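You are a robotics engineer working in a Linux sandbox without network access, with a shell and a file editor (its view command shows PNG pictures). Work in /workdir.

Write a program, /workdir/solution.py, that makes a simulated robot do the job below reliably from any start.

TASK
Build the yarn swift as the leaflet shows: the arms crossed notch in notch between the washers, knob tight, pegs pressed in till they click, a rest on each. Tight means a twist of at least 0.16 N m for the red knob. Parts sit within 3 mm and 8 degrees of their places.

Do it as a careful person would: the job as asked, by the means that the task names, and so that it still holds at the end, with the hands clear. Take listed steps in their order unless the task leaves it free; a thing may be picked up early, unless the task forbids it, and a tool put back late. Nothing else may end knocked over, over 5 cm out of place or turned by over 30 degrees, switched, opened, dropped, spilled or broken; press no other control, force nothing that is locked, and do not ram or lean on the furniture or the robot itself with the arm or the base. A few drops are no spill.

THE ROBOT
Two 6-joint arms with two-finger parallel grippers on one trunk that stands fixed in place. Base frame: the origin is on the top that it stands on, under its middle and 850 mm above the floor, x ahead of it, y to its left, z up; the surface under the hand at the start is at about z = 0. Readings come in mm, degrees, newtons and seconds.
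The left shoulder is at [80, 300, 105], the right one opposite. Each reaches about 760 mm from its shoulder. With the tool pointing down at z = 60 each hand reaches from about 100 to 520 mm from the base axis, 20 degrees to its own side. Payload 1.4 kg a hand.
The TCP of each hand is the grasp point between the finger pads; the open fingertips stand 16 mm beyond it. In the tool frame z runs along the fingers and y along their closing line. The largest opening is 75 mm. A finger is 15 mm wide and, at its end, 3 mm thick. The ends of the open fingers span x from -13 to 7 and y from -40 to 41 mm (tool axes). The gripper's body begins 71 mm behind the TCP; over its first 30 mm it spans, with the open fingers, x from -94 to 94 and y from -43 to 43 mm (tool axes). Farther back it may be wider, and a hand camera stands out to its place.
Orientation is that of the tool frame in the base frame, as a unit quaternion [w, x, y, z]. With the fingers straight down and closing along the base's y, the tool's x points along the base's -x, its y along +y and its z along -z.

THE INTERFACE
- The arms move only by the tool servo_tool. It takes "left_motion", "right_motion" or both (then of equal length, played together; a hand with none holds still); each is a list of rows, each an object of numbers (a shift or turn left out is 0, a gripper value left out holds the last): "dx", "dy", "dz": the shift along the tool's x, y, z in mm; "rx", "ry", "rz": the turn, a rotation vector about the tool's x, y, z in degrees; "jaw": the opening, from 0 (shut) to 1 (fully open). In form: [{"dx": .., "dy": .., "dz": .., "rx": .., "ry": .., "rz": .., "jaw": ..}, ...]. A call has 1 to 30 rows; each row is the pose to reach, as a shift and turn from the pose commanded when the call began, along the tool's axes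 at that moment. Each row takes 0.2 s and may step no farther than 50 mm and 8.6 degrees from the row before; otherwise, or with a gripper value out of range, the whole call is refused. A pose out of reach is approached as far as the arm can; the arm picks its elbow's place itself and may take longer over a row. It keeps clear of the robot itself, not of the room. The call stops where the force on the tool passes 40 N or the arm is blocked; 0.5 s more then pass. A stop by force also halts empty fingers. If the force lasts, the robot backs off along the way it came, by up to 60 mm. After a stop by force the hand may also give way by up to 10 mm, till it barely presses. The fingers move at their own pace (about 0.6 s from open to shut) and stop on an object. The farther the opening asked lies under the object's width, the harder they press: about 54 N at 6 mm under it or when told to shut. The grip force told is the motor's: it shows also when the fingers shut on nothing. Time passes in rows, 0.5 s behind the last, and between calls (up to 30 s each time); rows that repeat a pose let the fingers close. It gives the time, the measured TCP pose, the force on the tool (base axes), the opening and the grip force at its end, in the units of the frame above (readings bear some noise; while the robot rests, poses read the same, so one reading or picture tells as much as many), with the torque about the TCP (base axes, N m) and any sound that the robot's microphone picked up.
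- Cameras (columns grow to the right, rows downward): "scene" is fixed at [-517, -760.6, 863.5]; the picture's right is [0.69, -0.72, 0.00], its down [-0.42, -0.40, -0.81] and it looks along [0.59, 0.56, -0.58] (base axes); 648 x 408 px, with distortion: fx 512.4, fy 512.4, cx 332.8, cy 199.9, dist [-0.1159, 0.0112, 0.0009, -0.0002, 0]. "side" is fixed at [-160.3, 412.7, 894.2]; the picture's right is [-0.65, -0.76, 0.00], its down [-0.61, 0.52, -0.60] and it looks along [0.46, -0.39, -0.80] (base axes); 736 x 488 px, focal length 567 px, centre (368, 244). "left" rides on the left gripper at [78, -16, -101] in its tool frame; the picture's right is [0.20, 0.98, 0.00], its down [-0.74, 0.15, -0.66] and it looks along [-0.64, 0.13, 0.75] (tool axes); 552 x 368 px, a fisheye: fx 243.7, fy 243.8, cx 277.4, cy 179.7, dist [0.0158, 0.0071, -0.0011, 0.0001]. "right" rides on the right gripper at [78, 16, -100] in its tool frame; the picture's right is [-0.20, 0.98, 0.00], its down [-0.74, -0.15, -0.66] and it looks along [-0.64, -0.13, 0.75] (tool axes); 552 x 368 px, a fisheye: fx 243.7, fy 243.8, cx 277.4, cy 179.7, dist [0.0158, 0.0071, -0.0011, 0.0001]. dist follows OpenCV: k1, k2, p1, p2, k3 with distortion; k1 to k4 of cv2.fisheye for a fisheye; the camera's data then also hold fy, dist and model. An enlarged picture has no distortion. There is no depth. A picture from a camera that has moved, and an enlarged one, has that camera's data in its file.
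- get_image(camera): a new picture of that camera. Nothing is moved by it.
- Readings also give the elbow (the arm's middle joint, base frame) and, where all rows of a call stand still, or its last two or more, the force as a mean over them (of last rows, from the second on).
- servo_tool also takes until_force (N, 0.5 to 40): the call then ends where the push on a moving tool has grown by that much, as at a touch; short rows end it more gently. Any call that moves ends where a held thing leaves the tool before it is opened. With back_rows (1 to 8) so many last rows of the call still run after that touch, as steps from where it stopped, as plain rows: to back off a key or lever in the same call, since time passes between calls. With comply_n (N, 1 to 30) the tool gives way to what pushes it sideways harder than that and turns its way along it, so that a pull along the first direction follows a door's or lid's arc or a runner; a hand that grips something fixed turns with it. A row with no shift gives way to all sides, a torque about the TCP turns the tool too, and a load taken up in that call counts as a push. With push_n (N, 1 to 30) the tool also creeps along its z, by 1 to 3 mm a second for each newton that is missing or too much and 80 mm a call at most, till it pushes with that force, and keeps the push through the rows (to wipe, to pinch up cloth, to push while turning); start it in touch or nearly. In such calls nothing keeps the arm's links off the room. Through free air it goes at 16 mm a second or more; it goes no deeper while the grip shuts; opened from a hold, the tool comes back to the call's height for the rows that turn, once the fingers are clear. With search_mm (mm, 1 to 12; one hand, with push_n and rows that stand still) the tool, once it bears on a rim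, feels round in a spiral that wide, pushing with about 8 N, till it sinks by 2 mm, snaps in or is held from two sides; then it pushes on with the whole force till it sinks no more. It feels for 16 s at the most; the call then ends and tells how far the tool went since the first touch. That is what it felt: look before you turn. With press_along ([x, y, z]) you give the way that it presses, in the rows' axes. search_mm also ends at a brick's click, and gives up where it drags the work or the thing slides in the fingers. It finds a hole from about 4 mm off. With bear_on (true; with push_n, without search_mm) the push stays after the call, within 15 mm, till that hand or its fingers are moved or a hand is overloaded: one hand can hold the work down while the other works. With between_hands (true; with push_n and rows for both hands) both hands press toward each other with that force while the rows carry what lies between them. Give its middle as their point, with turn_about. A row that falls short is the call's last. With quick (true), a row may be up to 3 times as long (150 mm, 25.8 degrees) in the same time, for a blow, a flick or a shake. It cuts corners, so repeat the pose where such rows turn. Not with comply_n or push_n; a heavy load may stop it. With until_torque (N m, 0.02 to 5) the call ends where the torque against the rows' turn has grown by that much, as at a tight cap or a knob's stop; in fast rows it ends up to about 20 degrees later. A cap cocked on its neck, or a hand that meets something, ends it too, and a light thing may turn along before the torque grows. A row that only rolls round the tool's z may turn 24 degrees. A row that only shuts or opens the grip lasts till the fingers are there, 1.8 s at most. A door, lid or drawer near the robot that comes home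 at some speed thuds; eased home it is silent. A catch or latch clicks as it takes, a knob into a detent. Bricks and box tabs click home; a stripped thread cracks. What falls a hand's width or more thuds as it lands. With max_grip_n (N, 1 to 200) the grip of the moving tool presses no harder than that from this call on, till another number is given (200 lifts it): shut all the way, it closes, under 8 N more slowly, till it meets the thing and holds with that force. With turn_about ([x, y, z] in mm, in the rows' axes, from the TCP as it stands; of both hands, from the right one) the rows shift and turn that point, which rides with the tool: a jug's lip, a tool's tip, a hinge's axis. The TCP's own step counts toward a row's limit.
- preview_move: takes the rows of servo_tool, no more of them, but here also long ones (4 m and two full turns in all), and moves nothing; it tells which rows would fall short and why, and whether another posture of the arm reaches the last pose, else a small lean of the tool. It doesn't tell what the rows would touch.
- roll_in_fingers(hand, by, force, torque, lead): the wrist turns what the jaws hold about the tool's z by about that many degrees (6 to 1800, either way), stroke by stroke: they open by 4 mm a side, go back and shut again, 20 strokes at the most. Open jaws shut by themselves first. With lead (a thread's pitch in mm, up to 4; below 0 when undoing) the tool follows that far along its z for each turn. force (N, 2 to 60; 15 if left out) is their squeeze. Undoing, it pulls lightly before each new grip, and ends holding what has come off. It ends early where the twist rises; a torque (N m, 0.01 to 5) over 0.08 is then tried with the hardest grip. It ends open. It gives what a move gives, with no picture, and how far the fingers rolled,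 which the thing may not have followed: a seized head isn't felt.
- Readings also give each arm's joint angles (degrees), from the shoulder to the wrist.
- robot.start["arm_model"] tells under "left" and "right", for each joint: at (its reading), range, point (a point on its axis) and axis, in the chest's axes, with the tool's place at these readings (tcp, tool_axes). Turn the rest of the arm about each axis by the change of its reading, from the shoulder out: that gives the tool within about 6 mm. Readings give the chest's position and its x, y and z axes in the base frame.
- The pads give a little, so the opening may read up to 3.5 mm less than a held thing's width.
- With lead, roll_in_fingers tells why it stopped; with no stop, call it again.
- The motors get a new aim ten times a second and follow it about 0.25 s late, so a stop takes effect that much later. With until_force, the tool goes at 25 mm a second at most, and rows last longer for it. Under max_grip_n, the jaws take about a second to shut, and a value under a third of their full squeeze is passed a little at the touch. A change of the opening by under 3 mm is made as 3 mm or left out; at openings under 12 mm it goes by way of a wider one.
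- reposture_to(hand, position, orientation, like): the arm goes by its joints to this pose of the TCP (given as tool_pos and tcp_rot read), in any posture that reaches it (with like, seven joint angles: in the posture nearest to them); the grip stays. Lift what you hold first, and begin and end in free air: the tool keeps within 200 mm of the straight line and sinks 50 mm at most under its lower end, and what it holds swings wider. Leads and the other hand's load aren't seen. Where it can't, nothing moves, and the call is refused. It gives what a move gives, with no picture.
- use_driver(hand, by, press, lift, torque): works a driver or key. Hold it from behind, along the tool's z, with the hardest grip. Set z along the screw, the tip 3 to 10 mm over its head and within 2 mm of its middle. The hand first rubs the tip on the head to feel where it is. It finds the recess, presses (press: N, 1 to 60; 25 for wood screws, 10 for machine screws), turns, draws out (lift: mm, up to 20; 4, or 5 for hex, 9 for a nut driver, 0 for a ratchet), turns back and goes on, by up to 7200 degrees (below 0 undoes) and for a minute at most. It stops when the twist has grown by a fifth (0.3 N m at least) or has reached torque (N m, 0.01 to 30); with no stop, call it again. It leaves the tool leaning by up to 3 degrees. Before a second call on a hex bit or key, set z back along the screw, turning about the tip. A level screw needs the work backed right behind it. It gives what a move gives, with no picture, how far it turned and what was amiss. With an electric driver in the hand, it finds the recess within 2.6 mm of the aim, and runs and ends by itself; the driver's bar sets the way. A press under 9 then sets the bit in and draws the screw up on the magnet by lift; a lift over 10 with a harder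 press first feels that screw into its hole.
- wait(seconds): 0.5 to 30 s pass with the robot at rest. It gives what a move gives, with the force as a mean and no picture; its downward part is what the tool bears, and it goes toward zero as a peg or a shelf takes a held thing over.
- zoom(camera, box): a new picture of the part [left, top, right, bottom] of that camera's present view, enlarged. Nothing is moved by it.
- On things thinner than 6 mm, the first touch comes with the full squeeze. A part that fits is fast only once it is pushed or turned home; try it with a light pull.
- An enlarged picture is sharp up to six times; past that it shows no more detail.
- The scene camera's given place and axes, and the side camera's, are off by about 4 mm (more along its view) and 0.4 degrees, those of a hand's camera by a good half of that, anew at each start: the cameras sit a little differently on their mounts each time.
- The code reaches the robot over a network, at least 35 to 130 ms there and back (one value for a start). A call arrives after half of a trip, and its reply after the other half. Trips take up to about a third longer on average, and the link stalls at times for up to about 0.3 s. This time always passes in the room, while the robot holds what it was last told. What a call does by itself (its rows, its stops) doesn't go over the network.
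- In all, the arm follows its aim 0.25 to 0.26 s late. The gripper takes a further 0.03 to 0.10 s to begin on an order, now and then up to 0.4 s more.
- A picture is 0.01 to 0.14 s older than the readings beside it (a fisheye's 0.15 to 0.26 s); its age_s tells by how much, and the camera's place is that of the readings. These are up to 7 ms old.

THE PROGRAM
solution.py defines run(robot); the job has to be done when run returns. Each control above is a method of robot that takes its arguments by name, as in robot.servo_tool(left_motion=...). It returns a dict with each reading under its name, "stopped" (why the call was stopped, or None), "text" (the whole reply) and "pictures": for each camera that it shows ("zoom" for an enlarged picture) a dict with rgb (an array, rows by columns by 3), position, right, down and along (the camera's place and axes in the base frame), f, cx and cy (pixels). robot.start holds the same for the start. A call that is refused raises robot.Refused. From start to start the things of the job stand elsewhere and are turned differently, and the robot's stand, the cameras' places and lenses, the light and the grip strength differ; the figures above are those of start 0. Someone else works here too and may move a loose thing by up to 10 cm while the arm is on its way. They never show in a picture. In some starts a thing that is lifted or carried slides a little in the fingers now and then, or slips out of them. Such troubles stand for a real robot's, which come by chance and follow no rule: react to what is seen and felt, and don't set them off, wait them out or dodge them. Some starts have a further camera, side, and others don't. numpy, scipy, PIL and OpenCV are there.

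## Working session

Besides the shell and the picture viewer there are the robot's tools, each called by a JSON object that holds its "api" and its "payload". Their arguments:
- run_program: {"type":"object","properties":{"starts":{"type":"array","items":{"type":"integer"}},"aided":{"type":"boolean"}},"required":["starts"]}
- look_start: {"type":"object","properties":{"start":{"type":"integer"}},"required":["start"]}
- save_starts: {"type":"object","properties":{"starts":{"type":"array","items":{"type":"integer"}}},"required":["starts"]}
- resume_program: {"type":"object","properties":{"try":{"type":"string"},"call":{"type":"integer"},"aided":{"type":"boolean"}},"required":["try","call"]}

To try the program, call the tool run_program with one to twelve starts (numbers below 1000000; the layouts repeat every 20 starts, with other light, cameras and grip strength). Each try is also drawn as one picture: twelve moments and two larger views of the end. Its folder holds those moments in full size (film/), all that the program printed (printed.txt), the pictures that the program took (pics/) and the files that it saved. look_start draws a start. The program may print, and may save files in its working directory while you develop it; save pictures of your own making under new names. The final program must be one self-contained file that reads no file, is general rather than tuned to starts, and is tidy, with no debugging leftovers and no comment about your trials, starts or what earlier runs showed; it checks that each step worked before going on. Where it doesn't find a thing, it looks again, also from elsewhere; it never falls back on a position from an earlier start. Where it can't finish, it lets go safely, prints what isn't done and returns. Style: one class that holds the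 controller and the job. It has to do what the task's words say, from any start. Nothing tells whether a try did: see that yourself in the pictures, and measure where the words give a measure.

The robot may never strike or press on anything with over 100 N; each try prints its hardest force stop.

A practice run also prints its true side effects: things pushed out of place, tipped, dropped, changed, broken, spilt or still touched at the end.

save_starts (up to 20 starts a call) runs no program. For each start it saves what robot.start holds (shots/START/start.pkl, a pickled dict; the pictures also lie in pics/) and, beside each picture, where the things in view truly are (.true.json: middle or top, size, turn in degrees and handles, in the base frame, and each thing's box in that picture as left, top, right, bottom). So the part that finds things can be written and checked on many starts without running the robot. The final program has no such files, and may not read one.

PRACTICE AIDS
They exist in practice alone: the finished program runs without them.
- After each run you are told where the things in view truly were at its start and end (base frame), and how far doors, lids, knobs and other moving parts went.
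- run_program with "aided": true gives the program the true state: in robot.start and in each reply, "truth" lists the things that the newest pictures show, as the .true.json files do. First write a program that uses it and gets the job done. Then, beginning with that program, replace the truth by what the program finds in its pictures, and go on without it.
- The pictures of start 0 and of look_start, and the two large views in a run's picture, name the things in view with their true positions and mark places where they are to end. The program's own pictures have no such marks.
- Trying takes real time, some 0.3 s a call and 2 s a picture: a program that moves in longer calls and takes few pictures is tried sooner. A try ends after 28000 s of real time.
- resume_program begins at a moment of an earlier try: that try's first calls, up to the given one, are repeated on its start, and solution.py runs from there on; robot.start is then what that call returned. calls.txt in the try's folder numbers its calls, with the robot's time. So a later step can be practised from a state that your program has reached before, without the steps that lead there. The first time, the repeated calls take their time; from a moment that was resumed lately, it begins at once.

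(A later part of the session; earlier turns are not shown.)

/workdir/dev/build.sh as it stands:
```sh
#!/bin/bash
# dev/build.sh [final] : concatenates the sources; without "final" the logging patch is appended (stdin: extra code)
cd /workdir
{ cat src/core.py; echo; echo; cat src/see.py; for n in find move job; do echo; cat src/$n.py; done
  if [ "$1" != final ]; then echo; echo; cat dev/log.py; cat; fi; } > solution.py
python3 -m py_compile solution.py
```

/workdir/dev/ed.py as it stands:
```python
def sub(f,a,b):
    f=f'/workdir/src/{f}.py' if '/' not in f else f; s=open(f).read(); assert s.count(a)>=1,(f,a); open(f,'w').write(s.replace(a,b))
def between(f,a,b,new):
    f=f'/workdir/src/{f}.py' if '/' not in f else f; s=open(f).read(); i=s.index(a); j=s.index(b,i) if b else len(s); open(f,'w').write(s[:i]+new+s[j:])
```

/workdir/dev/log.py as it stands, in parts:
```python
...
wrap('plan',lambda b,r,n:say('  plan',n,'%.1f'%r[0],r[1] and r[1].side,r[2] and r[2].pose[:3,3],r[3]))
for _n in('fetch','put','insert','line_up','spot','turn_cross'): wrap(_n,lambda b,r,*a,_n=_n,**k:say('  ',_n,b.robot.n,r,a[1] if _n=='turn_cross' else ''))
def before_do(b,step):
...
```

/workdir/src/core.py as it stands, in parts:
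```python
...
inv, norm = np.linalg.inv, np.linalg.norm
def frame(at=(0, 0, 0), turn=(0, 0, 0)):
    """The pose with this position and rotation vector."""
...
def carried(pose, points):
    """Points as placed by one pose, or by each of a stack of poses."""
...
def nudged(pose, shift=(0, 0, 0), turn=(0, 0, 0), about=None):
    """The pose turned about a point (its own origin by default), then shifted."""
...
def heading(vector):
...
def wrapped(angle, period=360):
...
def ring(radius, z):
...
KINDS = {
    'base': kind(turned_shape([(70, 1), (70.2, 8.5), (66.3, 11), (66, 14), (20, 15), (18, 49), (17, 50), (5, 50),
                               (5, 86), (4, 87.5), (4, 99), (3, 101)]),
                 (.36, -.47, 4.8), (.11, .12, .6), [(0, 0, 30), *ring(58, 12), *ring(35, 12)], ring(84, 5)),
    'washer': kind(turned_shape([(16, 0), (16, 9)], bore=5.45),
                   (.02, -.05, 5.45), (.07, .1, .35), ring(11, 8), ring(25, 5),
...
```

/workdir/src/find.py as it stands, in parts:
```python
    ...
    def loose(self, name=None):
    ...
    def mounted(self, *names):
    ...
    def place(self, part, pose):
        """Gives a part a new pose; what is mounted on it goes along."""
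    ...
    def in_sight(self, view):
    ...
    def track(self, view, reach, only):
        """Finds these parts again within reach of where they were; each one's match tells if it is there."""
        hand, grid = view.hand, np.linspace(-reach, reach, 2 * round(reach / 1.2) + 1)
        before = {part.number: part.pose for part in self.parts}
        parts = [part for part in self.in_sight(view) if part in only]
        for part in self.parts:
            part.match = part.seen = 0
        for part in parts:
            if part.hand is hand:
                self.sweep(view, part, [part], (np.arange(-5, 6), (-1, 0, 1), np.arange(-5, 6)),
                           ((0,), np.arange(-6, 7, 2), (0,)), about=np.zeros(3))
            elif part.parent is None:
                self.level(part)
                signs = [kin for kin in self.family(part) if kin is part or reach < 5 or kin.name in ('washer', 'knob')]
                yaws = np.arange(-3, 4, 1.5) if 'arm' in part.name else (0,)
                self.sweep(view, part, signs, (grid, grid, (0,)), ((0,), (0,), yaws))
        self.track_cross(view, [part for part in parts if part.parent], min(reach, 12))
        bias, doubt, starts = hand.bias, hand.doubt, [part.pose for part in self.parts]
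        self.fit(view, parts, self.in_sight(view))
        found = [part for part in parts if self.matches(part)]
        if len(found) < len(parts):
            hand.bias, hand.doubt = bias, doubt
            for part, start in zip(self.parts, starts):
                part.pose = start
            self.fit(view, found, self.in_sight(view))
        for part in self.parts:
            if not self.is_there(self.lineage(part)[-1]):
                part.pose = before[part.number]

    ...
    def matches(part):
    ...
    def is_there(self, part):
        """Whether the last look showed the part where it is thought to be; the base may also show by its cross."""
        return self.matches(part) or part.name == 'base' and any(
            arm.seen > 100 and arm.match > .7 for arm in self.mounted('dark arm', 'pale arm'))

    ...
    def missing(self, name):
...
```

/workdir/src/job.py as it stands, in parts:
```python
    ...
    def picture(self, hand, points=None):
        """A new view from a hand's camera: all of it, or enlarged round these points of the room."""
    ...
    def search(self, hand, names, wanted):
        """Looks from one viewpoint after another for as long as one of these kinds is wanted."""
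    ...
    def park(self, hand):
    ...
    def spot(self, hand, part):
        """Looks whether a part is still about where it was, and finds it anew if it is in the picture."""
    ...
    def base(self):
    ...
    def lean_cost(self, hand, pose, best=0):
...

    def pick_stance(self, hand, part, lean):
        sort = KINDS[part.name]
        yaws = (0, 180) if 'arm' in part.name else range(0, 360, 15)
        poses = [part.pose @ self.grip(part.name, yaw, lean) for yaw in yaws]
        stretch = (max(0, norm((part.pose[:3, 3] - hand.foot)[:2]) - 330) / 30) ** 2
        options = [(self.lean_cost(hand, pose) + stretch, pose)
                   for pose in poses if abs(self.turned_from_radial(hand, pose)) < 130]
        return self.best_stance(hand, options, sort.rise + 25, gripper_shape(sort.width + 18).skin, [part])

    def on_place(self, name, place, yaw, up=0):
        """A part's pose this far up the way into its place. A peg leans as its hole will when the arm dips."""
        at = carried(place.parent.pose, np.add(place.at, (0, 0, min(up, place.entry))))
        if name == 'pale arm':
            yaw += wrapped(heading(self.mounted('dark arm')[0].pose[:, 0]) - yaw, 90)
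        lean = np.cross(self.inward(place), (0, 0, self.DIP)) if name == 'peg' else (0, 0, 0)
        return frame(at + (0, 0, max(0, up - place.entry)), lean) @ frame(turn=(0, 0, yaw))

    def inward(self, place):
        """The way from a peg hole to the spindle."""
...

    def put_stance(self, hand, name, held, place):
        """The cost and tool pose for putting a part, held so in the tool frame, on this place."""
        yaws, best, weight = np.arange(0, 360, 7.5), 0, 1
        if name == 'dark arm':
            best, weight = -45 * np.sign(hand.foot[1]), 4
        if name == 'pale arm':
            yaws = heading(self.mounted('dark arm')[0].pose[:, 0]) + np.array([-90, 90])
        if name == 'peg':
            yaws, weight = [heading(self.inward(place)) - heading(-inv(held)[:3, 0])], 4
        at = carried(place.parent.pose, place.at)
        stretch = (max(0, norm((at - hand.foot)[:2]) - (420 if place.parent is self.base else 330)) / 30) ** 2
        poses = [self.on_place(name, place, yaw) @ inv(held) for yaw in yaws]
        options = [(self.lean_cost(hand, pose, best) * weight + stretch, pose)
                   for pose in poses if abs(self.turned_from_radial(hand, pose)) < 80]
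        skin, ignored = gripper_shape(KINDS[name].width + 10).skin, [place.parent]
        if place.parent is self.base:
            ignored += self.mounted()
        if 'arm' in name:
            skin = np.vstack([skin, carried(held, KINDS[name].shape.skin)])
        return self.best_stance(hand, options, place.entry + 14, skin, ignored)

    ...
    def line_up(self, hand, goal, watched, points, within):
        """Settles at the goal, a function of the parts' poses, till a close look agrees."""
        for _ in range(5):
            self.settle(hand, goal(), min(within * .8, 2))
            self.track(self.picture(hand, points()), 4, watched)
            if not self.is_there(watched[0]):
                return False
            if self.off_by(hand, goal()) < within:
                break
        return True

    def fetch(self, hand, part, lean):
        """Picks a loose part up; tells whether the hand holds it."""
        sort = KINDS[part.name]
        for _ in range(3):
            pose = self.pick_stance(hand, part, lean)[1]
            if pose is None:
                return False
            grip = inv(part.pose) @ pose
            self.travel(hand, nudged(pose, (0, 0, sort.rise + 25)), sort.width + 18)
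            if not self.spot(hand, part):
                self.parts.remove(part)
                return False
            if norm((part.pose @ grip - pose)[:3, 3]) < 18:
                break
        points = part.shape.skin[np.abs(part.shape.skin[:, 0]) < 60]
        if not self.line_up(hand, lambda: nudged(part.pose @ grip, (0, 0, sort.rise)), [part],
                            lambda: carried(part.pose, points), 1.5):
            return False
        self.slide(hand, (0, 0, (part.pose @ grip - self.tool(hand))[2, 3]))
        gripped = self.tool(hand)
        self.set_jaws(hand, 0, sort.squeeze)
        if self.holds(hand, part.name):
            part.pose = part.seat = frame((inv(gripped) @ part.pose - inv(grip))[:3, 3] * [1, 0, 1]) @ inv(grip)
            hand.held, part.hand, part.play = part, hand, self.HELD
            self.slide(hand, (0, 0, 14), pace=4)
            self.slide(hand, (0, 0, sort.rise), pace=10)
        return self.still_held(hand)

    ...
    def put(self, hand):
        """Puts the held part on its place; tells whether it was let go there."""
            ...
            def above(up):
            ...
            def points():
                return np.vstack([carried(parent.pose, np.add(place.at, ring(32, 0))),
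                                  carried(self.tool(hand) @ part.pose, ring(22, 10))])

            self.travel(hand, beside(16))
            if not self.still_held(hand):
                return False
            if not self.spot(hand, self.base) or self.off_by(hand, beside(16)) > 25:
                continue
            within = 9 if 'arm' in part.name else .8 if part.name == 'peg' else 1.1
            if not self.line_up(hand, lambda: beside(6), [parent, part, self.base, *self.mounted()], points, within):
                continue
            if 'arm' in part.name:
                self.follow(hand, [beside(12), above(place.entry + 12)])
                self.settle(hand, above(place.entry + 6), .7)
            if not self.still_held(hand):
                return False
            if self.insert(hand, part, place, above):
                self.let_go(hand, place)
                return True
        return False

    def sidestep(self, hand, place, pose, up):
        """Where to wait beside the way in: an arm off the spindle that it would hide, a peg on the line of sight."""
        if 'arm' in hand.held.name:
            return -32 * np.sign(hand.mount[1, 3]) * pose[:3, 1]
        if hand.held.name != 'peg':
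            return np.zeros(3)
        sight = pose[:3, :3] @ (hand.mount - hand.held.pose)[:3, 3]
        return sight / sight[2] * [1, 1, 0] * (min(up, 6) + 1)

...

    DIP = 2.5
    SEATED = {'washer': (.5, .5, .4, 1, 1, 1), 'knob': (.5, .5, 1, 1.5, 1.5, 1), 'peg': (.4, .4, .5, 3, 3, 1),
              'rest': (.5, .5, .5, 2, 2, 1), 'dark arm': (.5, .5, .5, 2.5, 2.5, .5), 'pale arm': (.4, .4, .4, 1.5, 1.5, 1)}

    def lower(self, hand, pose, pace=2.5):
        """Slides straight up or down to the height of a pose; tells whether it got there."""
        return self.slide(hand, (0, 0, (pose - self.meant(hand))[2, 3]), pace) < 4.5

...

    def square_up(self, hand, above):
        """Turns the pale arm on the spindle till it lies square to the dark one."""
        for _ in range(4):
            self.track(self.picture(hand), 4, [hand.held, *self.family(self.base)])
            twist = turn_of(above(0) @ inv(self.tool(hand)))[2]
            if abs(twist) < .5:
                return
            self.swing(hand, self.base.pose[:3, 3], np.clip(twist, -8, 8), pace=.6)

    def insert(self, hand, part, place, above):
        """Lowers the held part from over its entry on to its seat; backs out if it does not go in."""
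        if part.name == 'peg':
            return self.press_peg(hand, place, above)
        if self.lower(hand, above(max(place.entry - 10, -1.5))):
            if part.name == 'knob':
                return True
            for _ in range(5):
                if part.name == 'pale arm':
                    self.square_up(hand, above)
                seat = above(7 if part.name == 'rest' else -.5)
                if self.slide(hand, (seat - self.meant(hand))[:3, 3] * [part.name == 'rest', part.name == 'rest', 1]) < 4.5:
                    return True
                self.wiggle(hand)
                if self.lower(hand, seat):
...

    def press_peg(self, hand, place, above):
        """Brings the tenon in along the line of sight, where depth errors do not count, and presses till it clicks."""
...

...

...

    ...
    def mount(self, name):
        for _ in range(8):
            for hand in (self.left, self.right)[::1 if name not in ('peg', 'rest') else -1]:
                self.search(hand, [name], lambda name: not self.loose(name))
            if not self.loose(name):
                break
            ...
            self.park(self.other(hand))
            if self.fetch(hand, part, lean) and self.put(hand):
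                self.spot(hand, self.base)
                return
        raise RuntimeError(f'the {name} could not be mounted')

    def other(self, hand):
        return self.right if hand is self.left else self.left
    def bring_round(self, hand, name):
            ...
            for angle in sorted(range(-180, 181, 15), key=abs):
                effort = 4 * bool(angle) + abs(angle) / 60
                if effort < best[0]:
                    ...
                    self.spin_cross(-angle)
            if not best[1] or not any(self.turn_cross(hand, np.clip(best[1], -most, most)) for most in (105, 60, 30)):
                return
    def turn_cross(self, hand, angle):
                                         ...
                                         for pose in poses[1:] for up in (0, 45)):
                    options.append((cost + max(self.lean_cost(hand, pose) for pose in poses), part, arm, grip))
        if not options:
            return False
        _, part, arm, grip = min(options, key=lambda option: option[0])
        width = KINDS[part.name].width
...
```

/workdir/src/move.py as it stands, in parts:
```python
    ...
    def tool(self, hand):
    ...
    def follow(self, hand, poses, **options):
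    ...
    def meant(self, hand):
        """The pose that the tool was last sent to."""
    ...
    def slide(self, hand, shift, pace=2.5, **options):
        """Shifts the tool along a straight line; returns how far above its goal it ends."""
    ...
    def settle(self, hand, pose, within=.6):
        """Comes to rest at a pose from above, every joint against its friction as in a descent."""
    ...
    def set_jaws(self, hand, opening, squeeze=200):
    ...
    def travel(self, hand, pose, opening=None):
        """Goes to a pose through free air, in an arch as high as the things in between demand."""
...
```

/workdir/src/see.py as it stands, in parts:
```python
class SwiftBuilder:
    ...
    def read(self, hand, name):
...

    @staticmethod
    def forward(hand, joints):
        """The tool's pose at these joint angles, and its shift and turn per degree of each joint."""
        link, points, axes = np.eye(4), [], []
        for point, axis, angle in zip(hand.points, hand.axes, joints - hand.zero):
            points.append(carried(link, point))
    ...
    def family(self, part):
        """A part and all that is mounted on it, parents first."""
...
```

```bash
cd /workdir
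cat > /tmp/e.py <<'E'
exec(open('/workdir/dev/ed.py').read())
between('job','    def on_place','    def put_stance','''    def on_place(self, name, place, yaw, up=0):
        """A part's pose this far up the way into its place. At an arm's end it leans as the arm will dip."""
        at = carried(place.parent.pose, np.add(place.at, (0, 0, min(up, place.entry))))
        if name == 'pale arm':
            yaw += wrapped(heading(self.mounted('dark arm')[0].pose[:, 0]) - yaw, 90)
        lean = np.cross(self.base.pose[:3, 3] - at, (0, 0, self.DIP.get(name, 0) / 112))
        return frame(at + (0, 0, max(0, up - place.entry)), lean) @ frame(turn=(0, 0, yaw))

''')
sub('job',"    DIP = 2.5\n","    DIP = {'peg': 2.5, 'rest': 1.5}\n")
between('job',"        yaws, best, weight = np.arange","        stretch = (max(0, norm((at - hand.foot)",'''        at = carried(place.parent.pose, place.at)
        yaws, best, weight = np.arange(0, 360, 7.5), 0, 1
        if name == 'dark arm':
            best, weight = -45 * np.sign(hand.foot[1]), 4
        if name == 'pale arm':
            yaws = heading(self.mounted('dark arm')[0].pose[:, 0]) + np.array([-90, 90])
        if name == 'peg':
            yaws, weight = [heading(self.base.pose[:3, 3] - at) - heading(-inv(held)[:3, 0])], 4
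''')
sub('job','''        stretch = (max(0, norm((at - hand.foot)[:2]) - (420 if place.parent is self.base else 330)) / 30) ** 2
''','''        stretch = self.stretch_cost(hand, at, 420 if place.parent is self.base else 320)
''')
sub('job','''        stretch = (max(0, norm((part.pose[:3, 3] - hand.foot)[:2]) - 330) / 30) ** 2
''','''        stretch = self.stretch_cost(hand, part.pose[:3, 3], 330)
''')
sub('job','    def pick_stance(','''    @staticmethod
    def stretch_cost(hand, point, easy):
        return (max(0, norm((point - hand.foot)[:2]) - easy) / 30) ** 2

    def pick_stance(''')
sub('job',"effort = 4 * bool(angle) + abs(angle) / 60","effort = 2.5 * bool(angle) + abs(angle) / 120")
sub('job',"options.append((cost + max(self.lean_cost(hand, pose) for pose in poses), part, arm, grip))",'''cost += max(self.lean_cost(hand, pose) + self.stretch_cost(hand, pose[:3, 3], 330) for pose in poses)
                    options.append((cost, part, arm, grip))''')
sub('job','''        if not options:
            return False
        _, part, arm, grip''','''        if not any(option[0] < 14 for option in options):
            return False
        _, part, arm, grip''')
sub('job',"for most in (105, 60, 30)","for most in (90, 60, 30)")
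sub('job',"        for _ in range(4):\n            best = np.inf, 0","        for _ in range(5):\n            best = np.inf, 0")
sub('job','''            within = 9 if 'arm' in part.name else .8 if part.name == 'peg' else 1.1
''','''            hides = part.name in ('dark arm', 'pale arm', 'rest')
            within = 5 if hides else .8 if part.name == 'peg' else 1.1
''')
sub('job',"            if 'arm' in part.name:\n                self.follow(hand, [beside","            if hides:\n                self.follow(hand, [beside")
sub('job','''                return np.vstack([carried(parent.pose, np.add(place.at, ring(32, 0))),
''','''                return np.vstack([carried(parent.pose, np.add(place.at, [*ring(32, 0), *ring(9, place.entry)])),
''')
sub('job','''an arm off the spindle that it would hide, a peg on the line of sight."""
        if 'arm' in hand.held.name:
            return -32 *''','''off a post that the part would hide; a peg on the line of sight."""
        if hand.held.name in ('dark arm', 'pale arm', 'rest'):
            return -34 *''')
between('job','    def lower(self','    def square_up','''    def lower(self, hand, pose, step=6):
        """Goes down to a pose in short steps, until something holds the tool up; tells whether it got there."""
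        least = lag = (self.tool(hand) - self.meant(hand))[2, 3]
        while (way := (self.tool(hand) - pose)[2, 3]) > 1.5 and lag < least + 5:
            shift = np.r_[(pose - self.meant(hand))[:2, 3], -way]
            lag = self.slide(hand, shift * min(1, step / way))
            least = min(least, lag)
        return way < 4

    def rise_to(self, hand, pose):
        self.slide(hand, (0, 0, (pose - self.meant(hand))[2, 3]), pace=5)

    def wiggle(self, hand):
        """Circles a little, bearing lightly on whatever holds the part up."""
        middle, angles = self.meant(hand), np.radians(np.arange(0, 721, 40))
        self.follow(hand, [nudged(middle, (4.5 * np.cos(angle), 4.5 * np.sin(angle), 2)) for angle in angles] + [middle])

''')
between('job','''        if self.lower(hand, above(max(place.entry - 10''','    def press_peg','''        if part.name == 'rest':
            if self.lower(hand, above(place.entry - 22)):
                self.lower(hand, above(7), step=12)
                return True
        elif self.lower(hand, above(max(place.entry - 10, -1.5))):
            for _ in range(6):
                if part.name == 'pale arm':
                    self.square_up(hand, above)
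                if part.name == 'knob' or self.lower(hand, above(-.5), step=8):
                    return True
                self.wiggle(hand)
                if self.lower(hand, above(-.5), step=8):
                    return True
                self.rise_to(hand, above(place.entry - 10))
        self.rise_to(hand, above(place.entry + 12))
        return False

''')
sub('job','''        return self.base.pose''' if False else '''            if self.fetch(hand, part, lean) and self.put(hand):
                self.spot(hand, self.base)
                return
''','''            if self.fetch(hand, part, lean) and self.put(hand) and self.confirm(hand, part):
                return
            if hand.held:
                self.put_back(hand)
''')
sub('job','''    def other(self''','''    def confirm(self, hand, part):
        """Looks whether a part sits where it was put. One that is not seen there is sought elsewhere."""
        self.spot(hand, self.base)
        if not self.matches(part):
            self.track(self.picture(hand, carried(part.pose, part.shape.skin)), 4, self.family(self.base))
        if self.matches(part):
            return True
        self.parts.remove(part)
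        self.seek(part.name, self.missing)
        if self.missing(part.name):
            self.parts.append(part)
        return part in self.parts

    def seek(self, name, wanted):
        for hand in (self.right, self.left) if name in ('peg', 'rest') else (self.left, self.right):
            if wanted(name):
                self.park(self.other(hand))
                self.search(hand, [name], wanted)

    def put_back(self, hand):
        """Sets the held part down where it was taken from."""
        part = hand.held
        pose, rise = part.origin @ inv(part.pose), KINDS[part.name].rise
        self.travel(hand, nudged(pose, (0, 0, rise + 15)))
        self.settle(hand, nudged(pose, (0, 0, 18)))
        self.lower(hand, pose)
        hand.held, part.hand, part.seat, part.pose, part.play = None, None, None, part.origin, self.RESTING
        self.set_jaws(hand, KINDS[part.name].width + 14)
        self.slide(hand, (0, 0, rise + 15), pace=8)

    def other(self''')
sub('job','''            for hand in (self.left, self.right)[::1 if name not in ('peg', 'rest') else -1]:
                self.search(hand, [name], lambda name: not self.loose(name))
''','''            self.seek(name, lambda name: not self.loose(name))
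''')
sub('job',"            part.pose = part.seat = frame((inv","            part.origin = part.pose\n            part.pose = part.seat = frame((inv")
# pooled match, signs
sub('find','''        return self.matches(part) or part.name == 'base' and any(
            arm.seen > 100 and arm.match > .7 for arm in self.mounted('dark arm', 'pale arm'))''','''        seen = sum(kin.seen for kin in self.family(part))
        return self.matches(part) or seen > 100 and sum(kin.seen * kin.match for kin in self.family(part)) > .68 * seen''')
sub('find',"the base may also show by its cross","the base may show by what is on it")
sub('find','''        parts = [part for part in self.in_sight(view) if part in only]
''','''        visible = self.in_sight(view)
        parts = [part for part in self.parts if part in only and any(kin in visible for kin in self.family(part))]
''')
sub('find','''kin.name in ('washer', 'knob')]
''','''kin.name in ('washer', 'knob')]
                if part not in visible:
                    signs = self.family(part)
''')
sub('/workdir/dev/log.py',"for _n in('fetch',","for _n in('confirm','put_back','lower','wiggle','fetch',")
E
python3 /tmp/e.py; echo | dev/build.sh; grep -n "part in self.parts\|in only\|part in visible" src/*.py | wc -l
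```

```text
12
```

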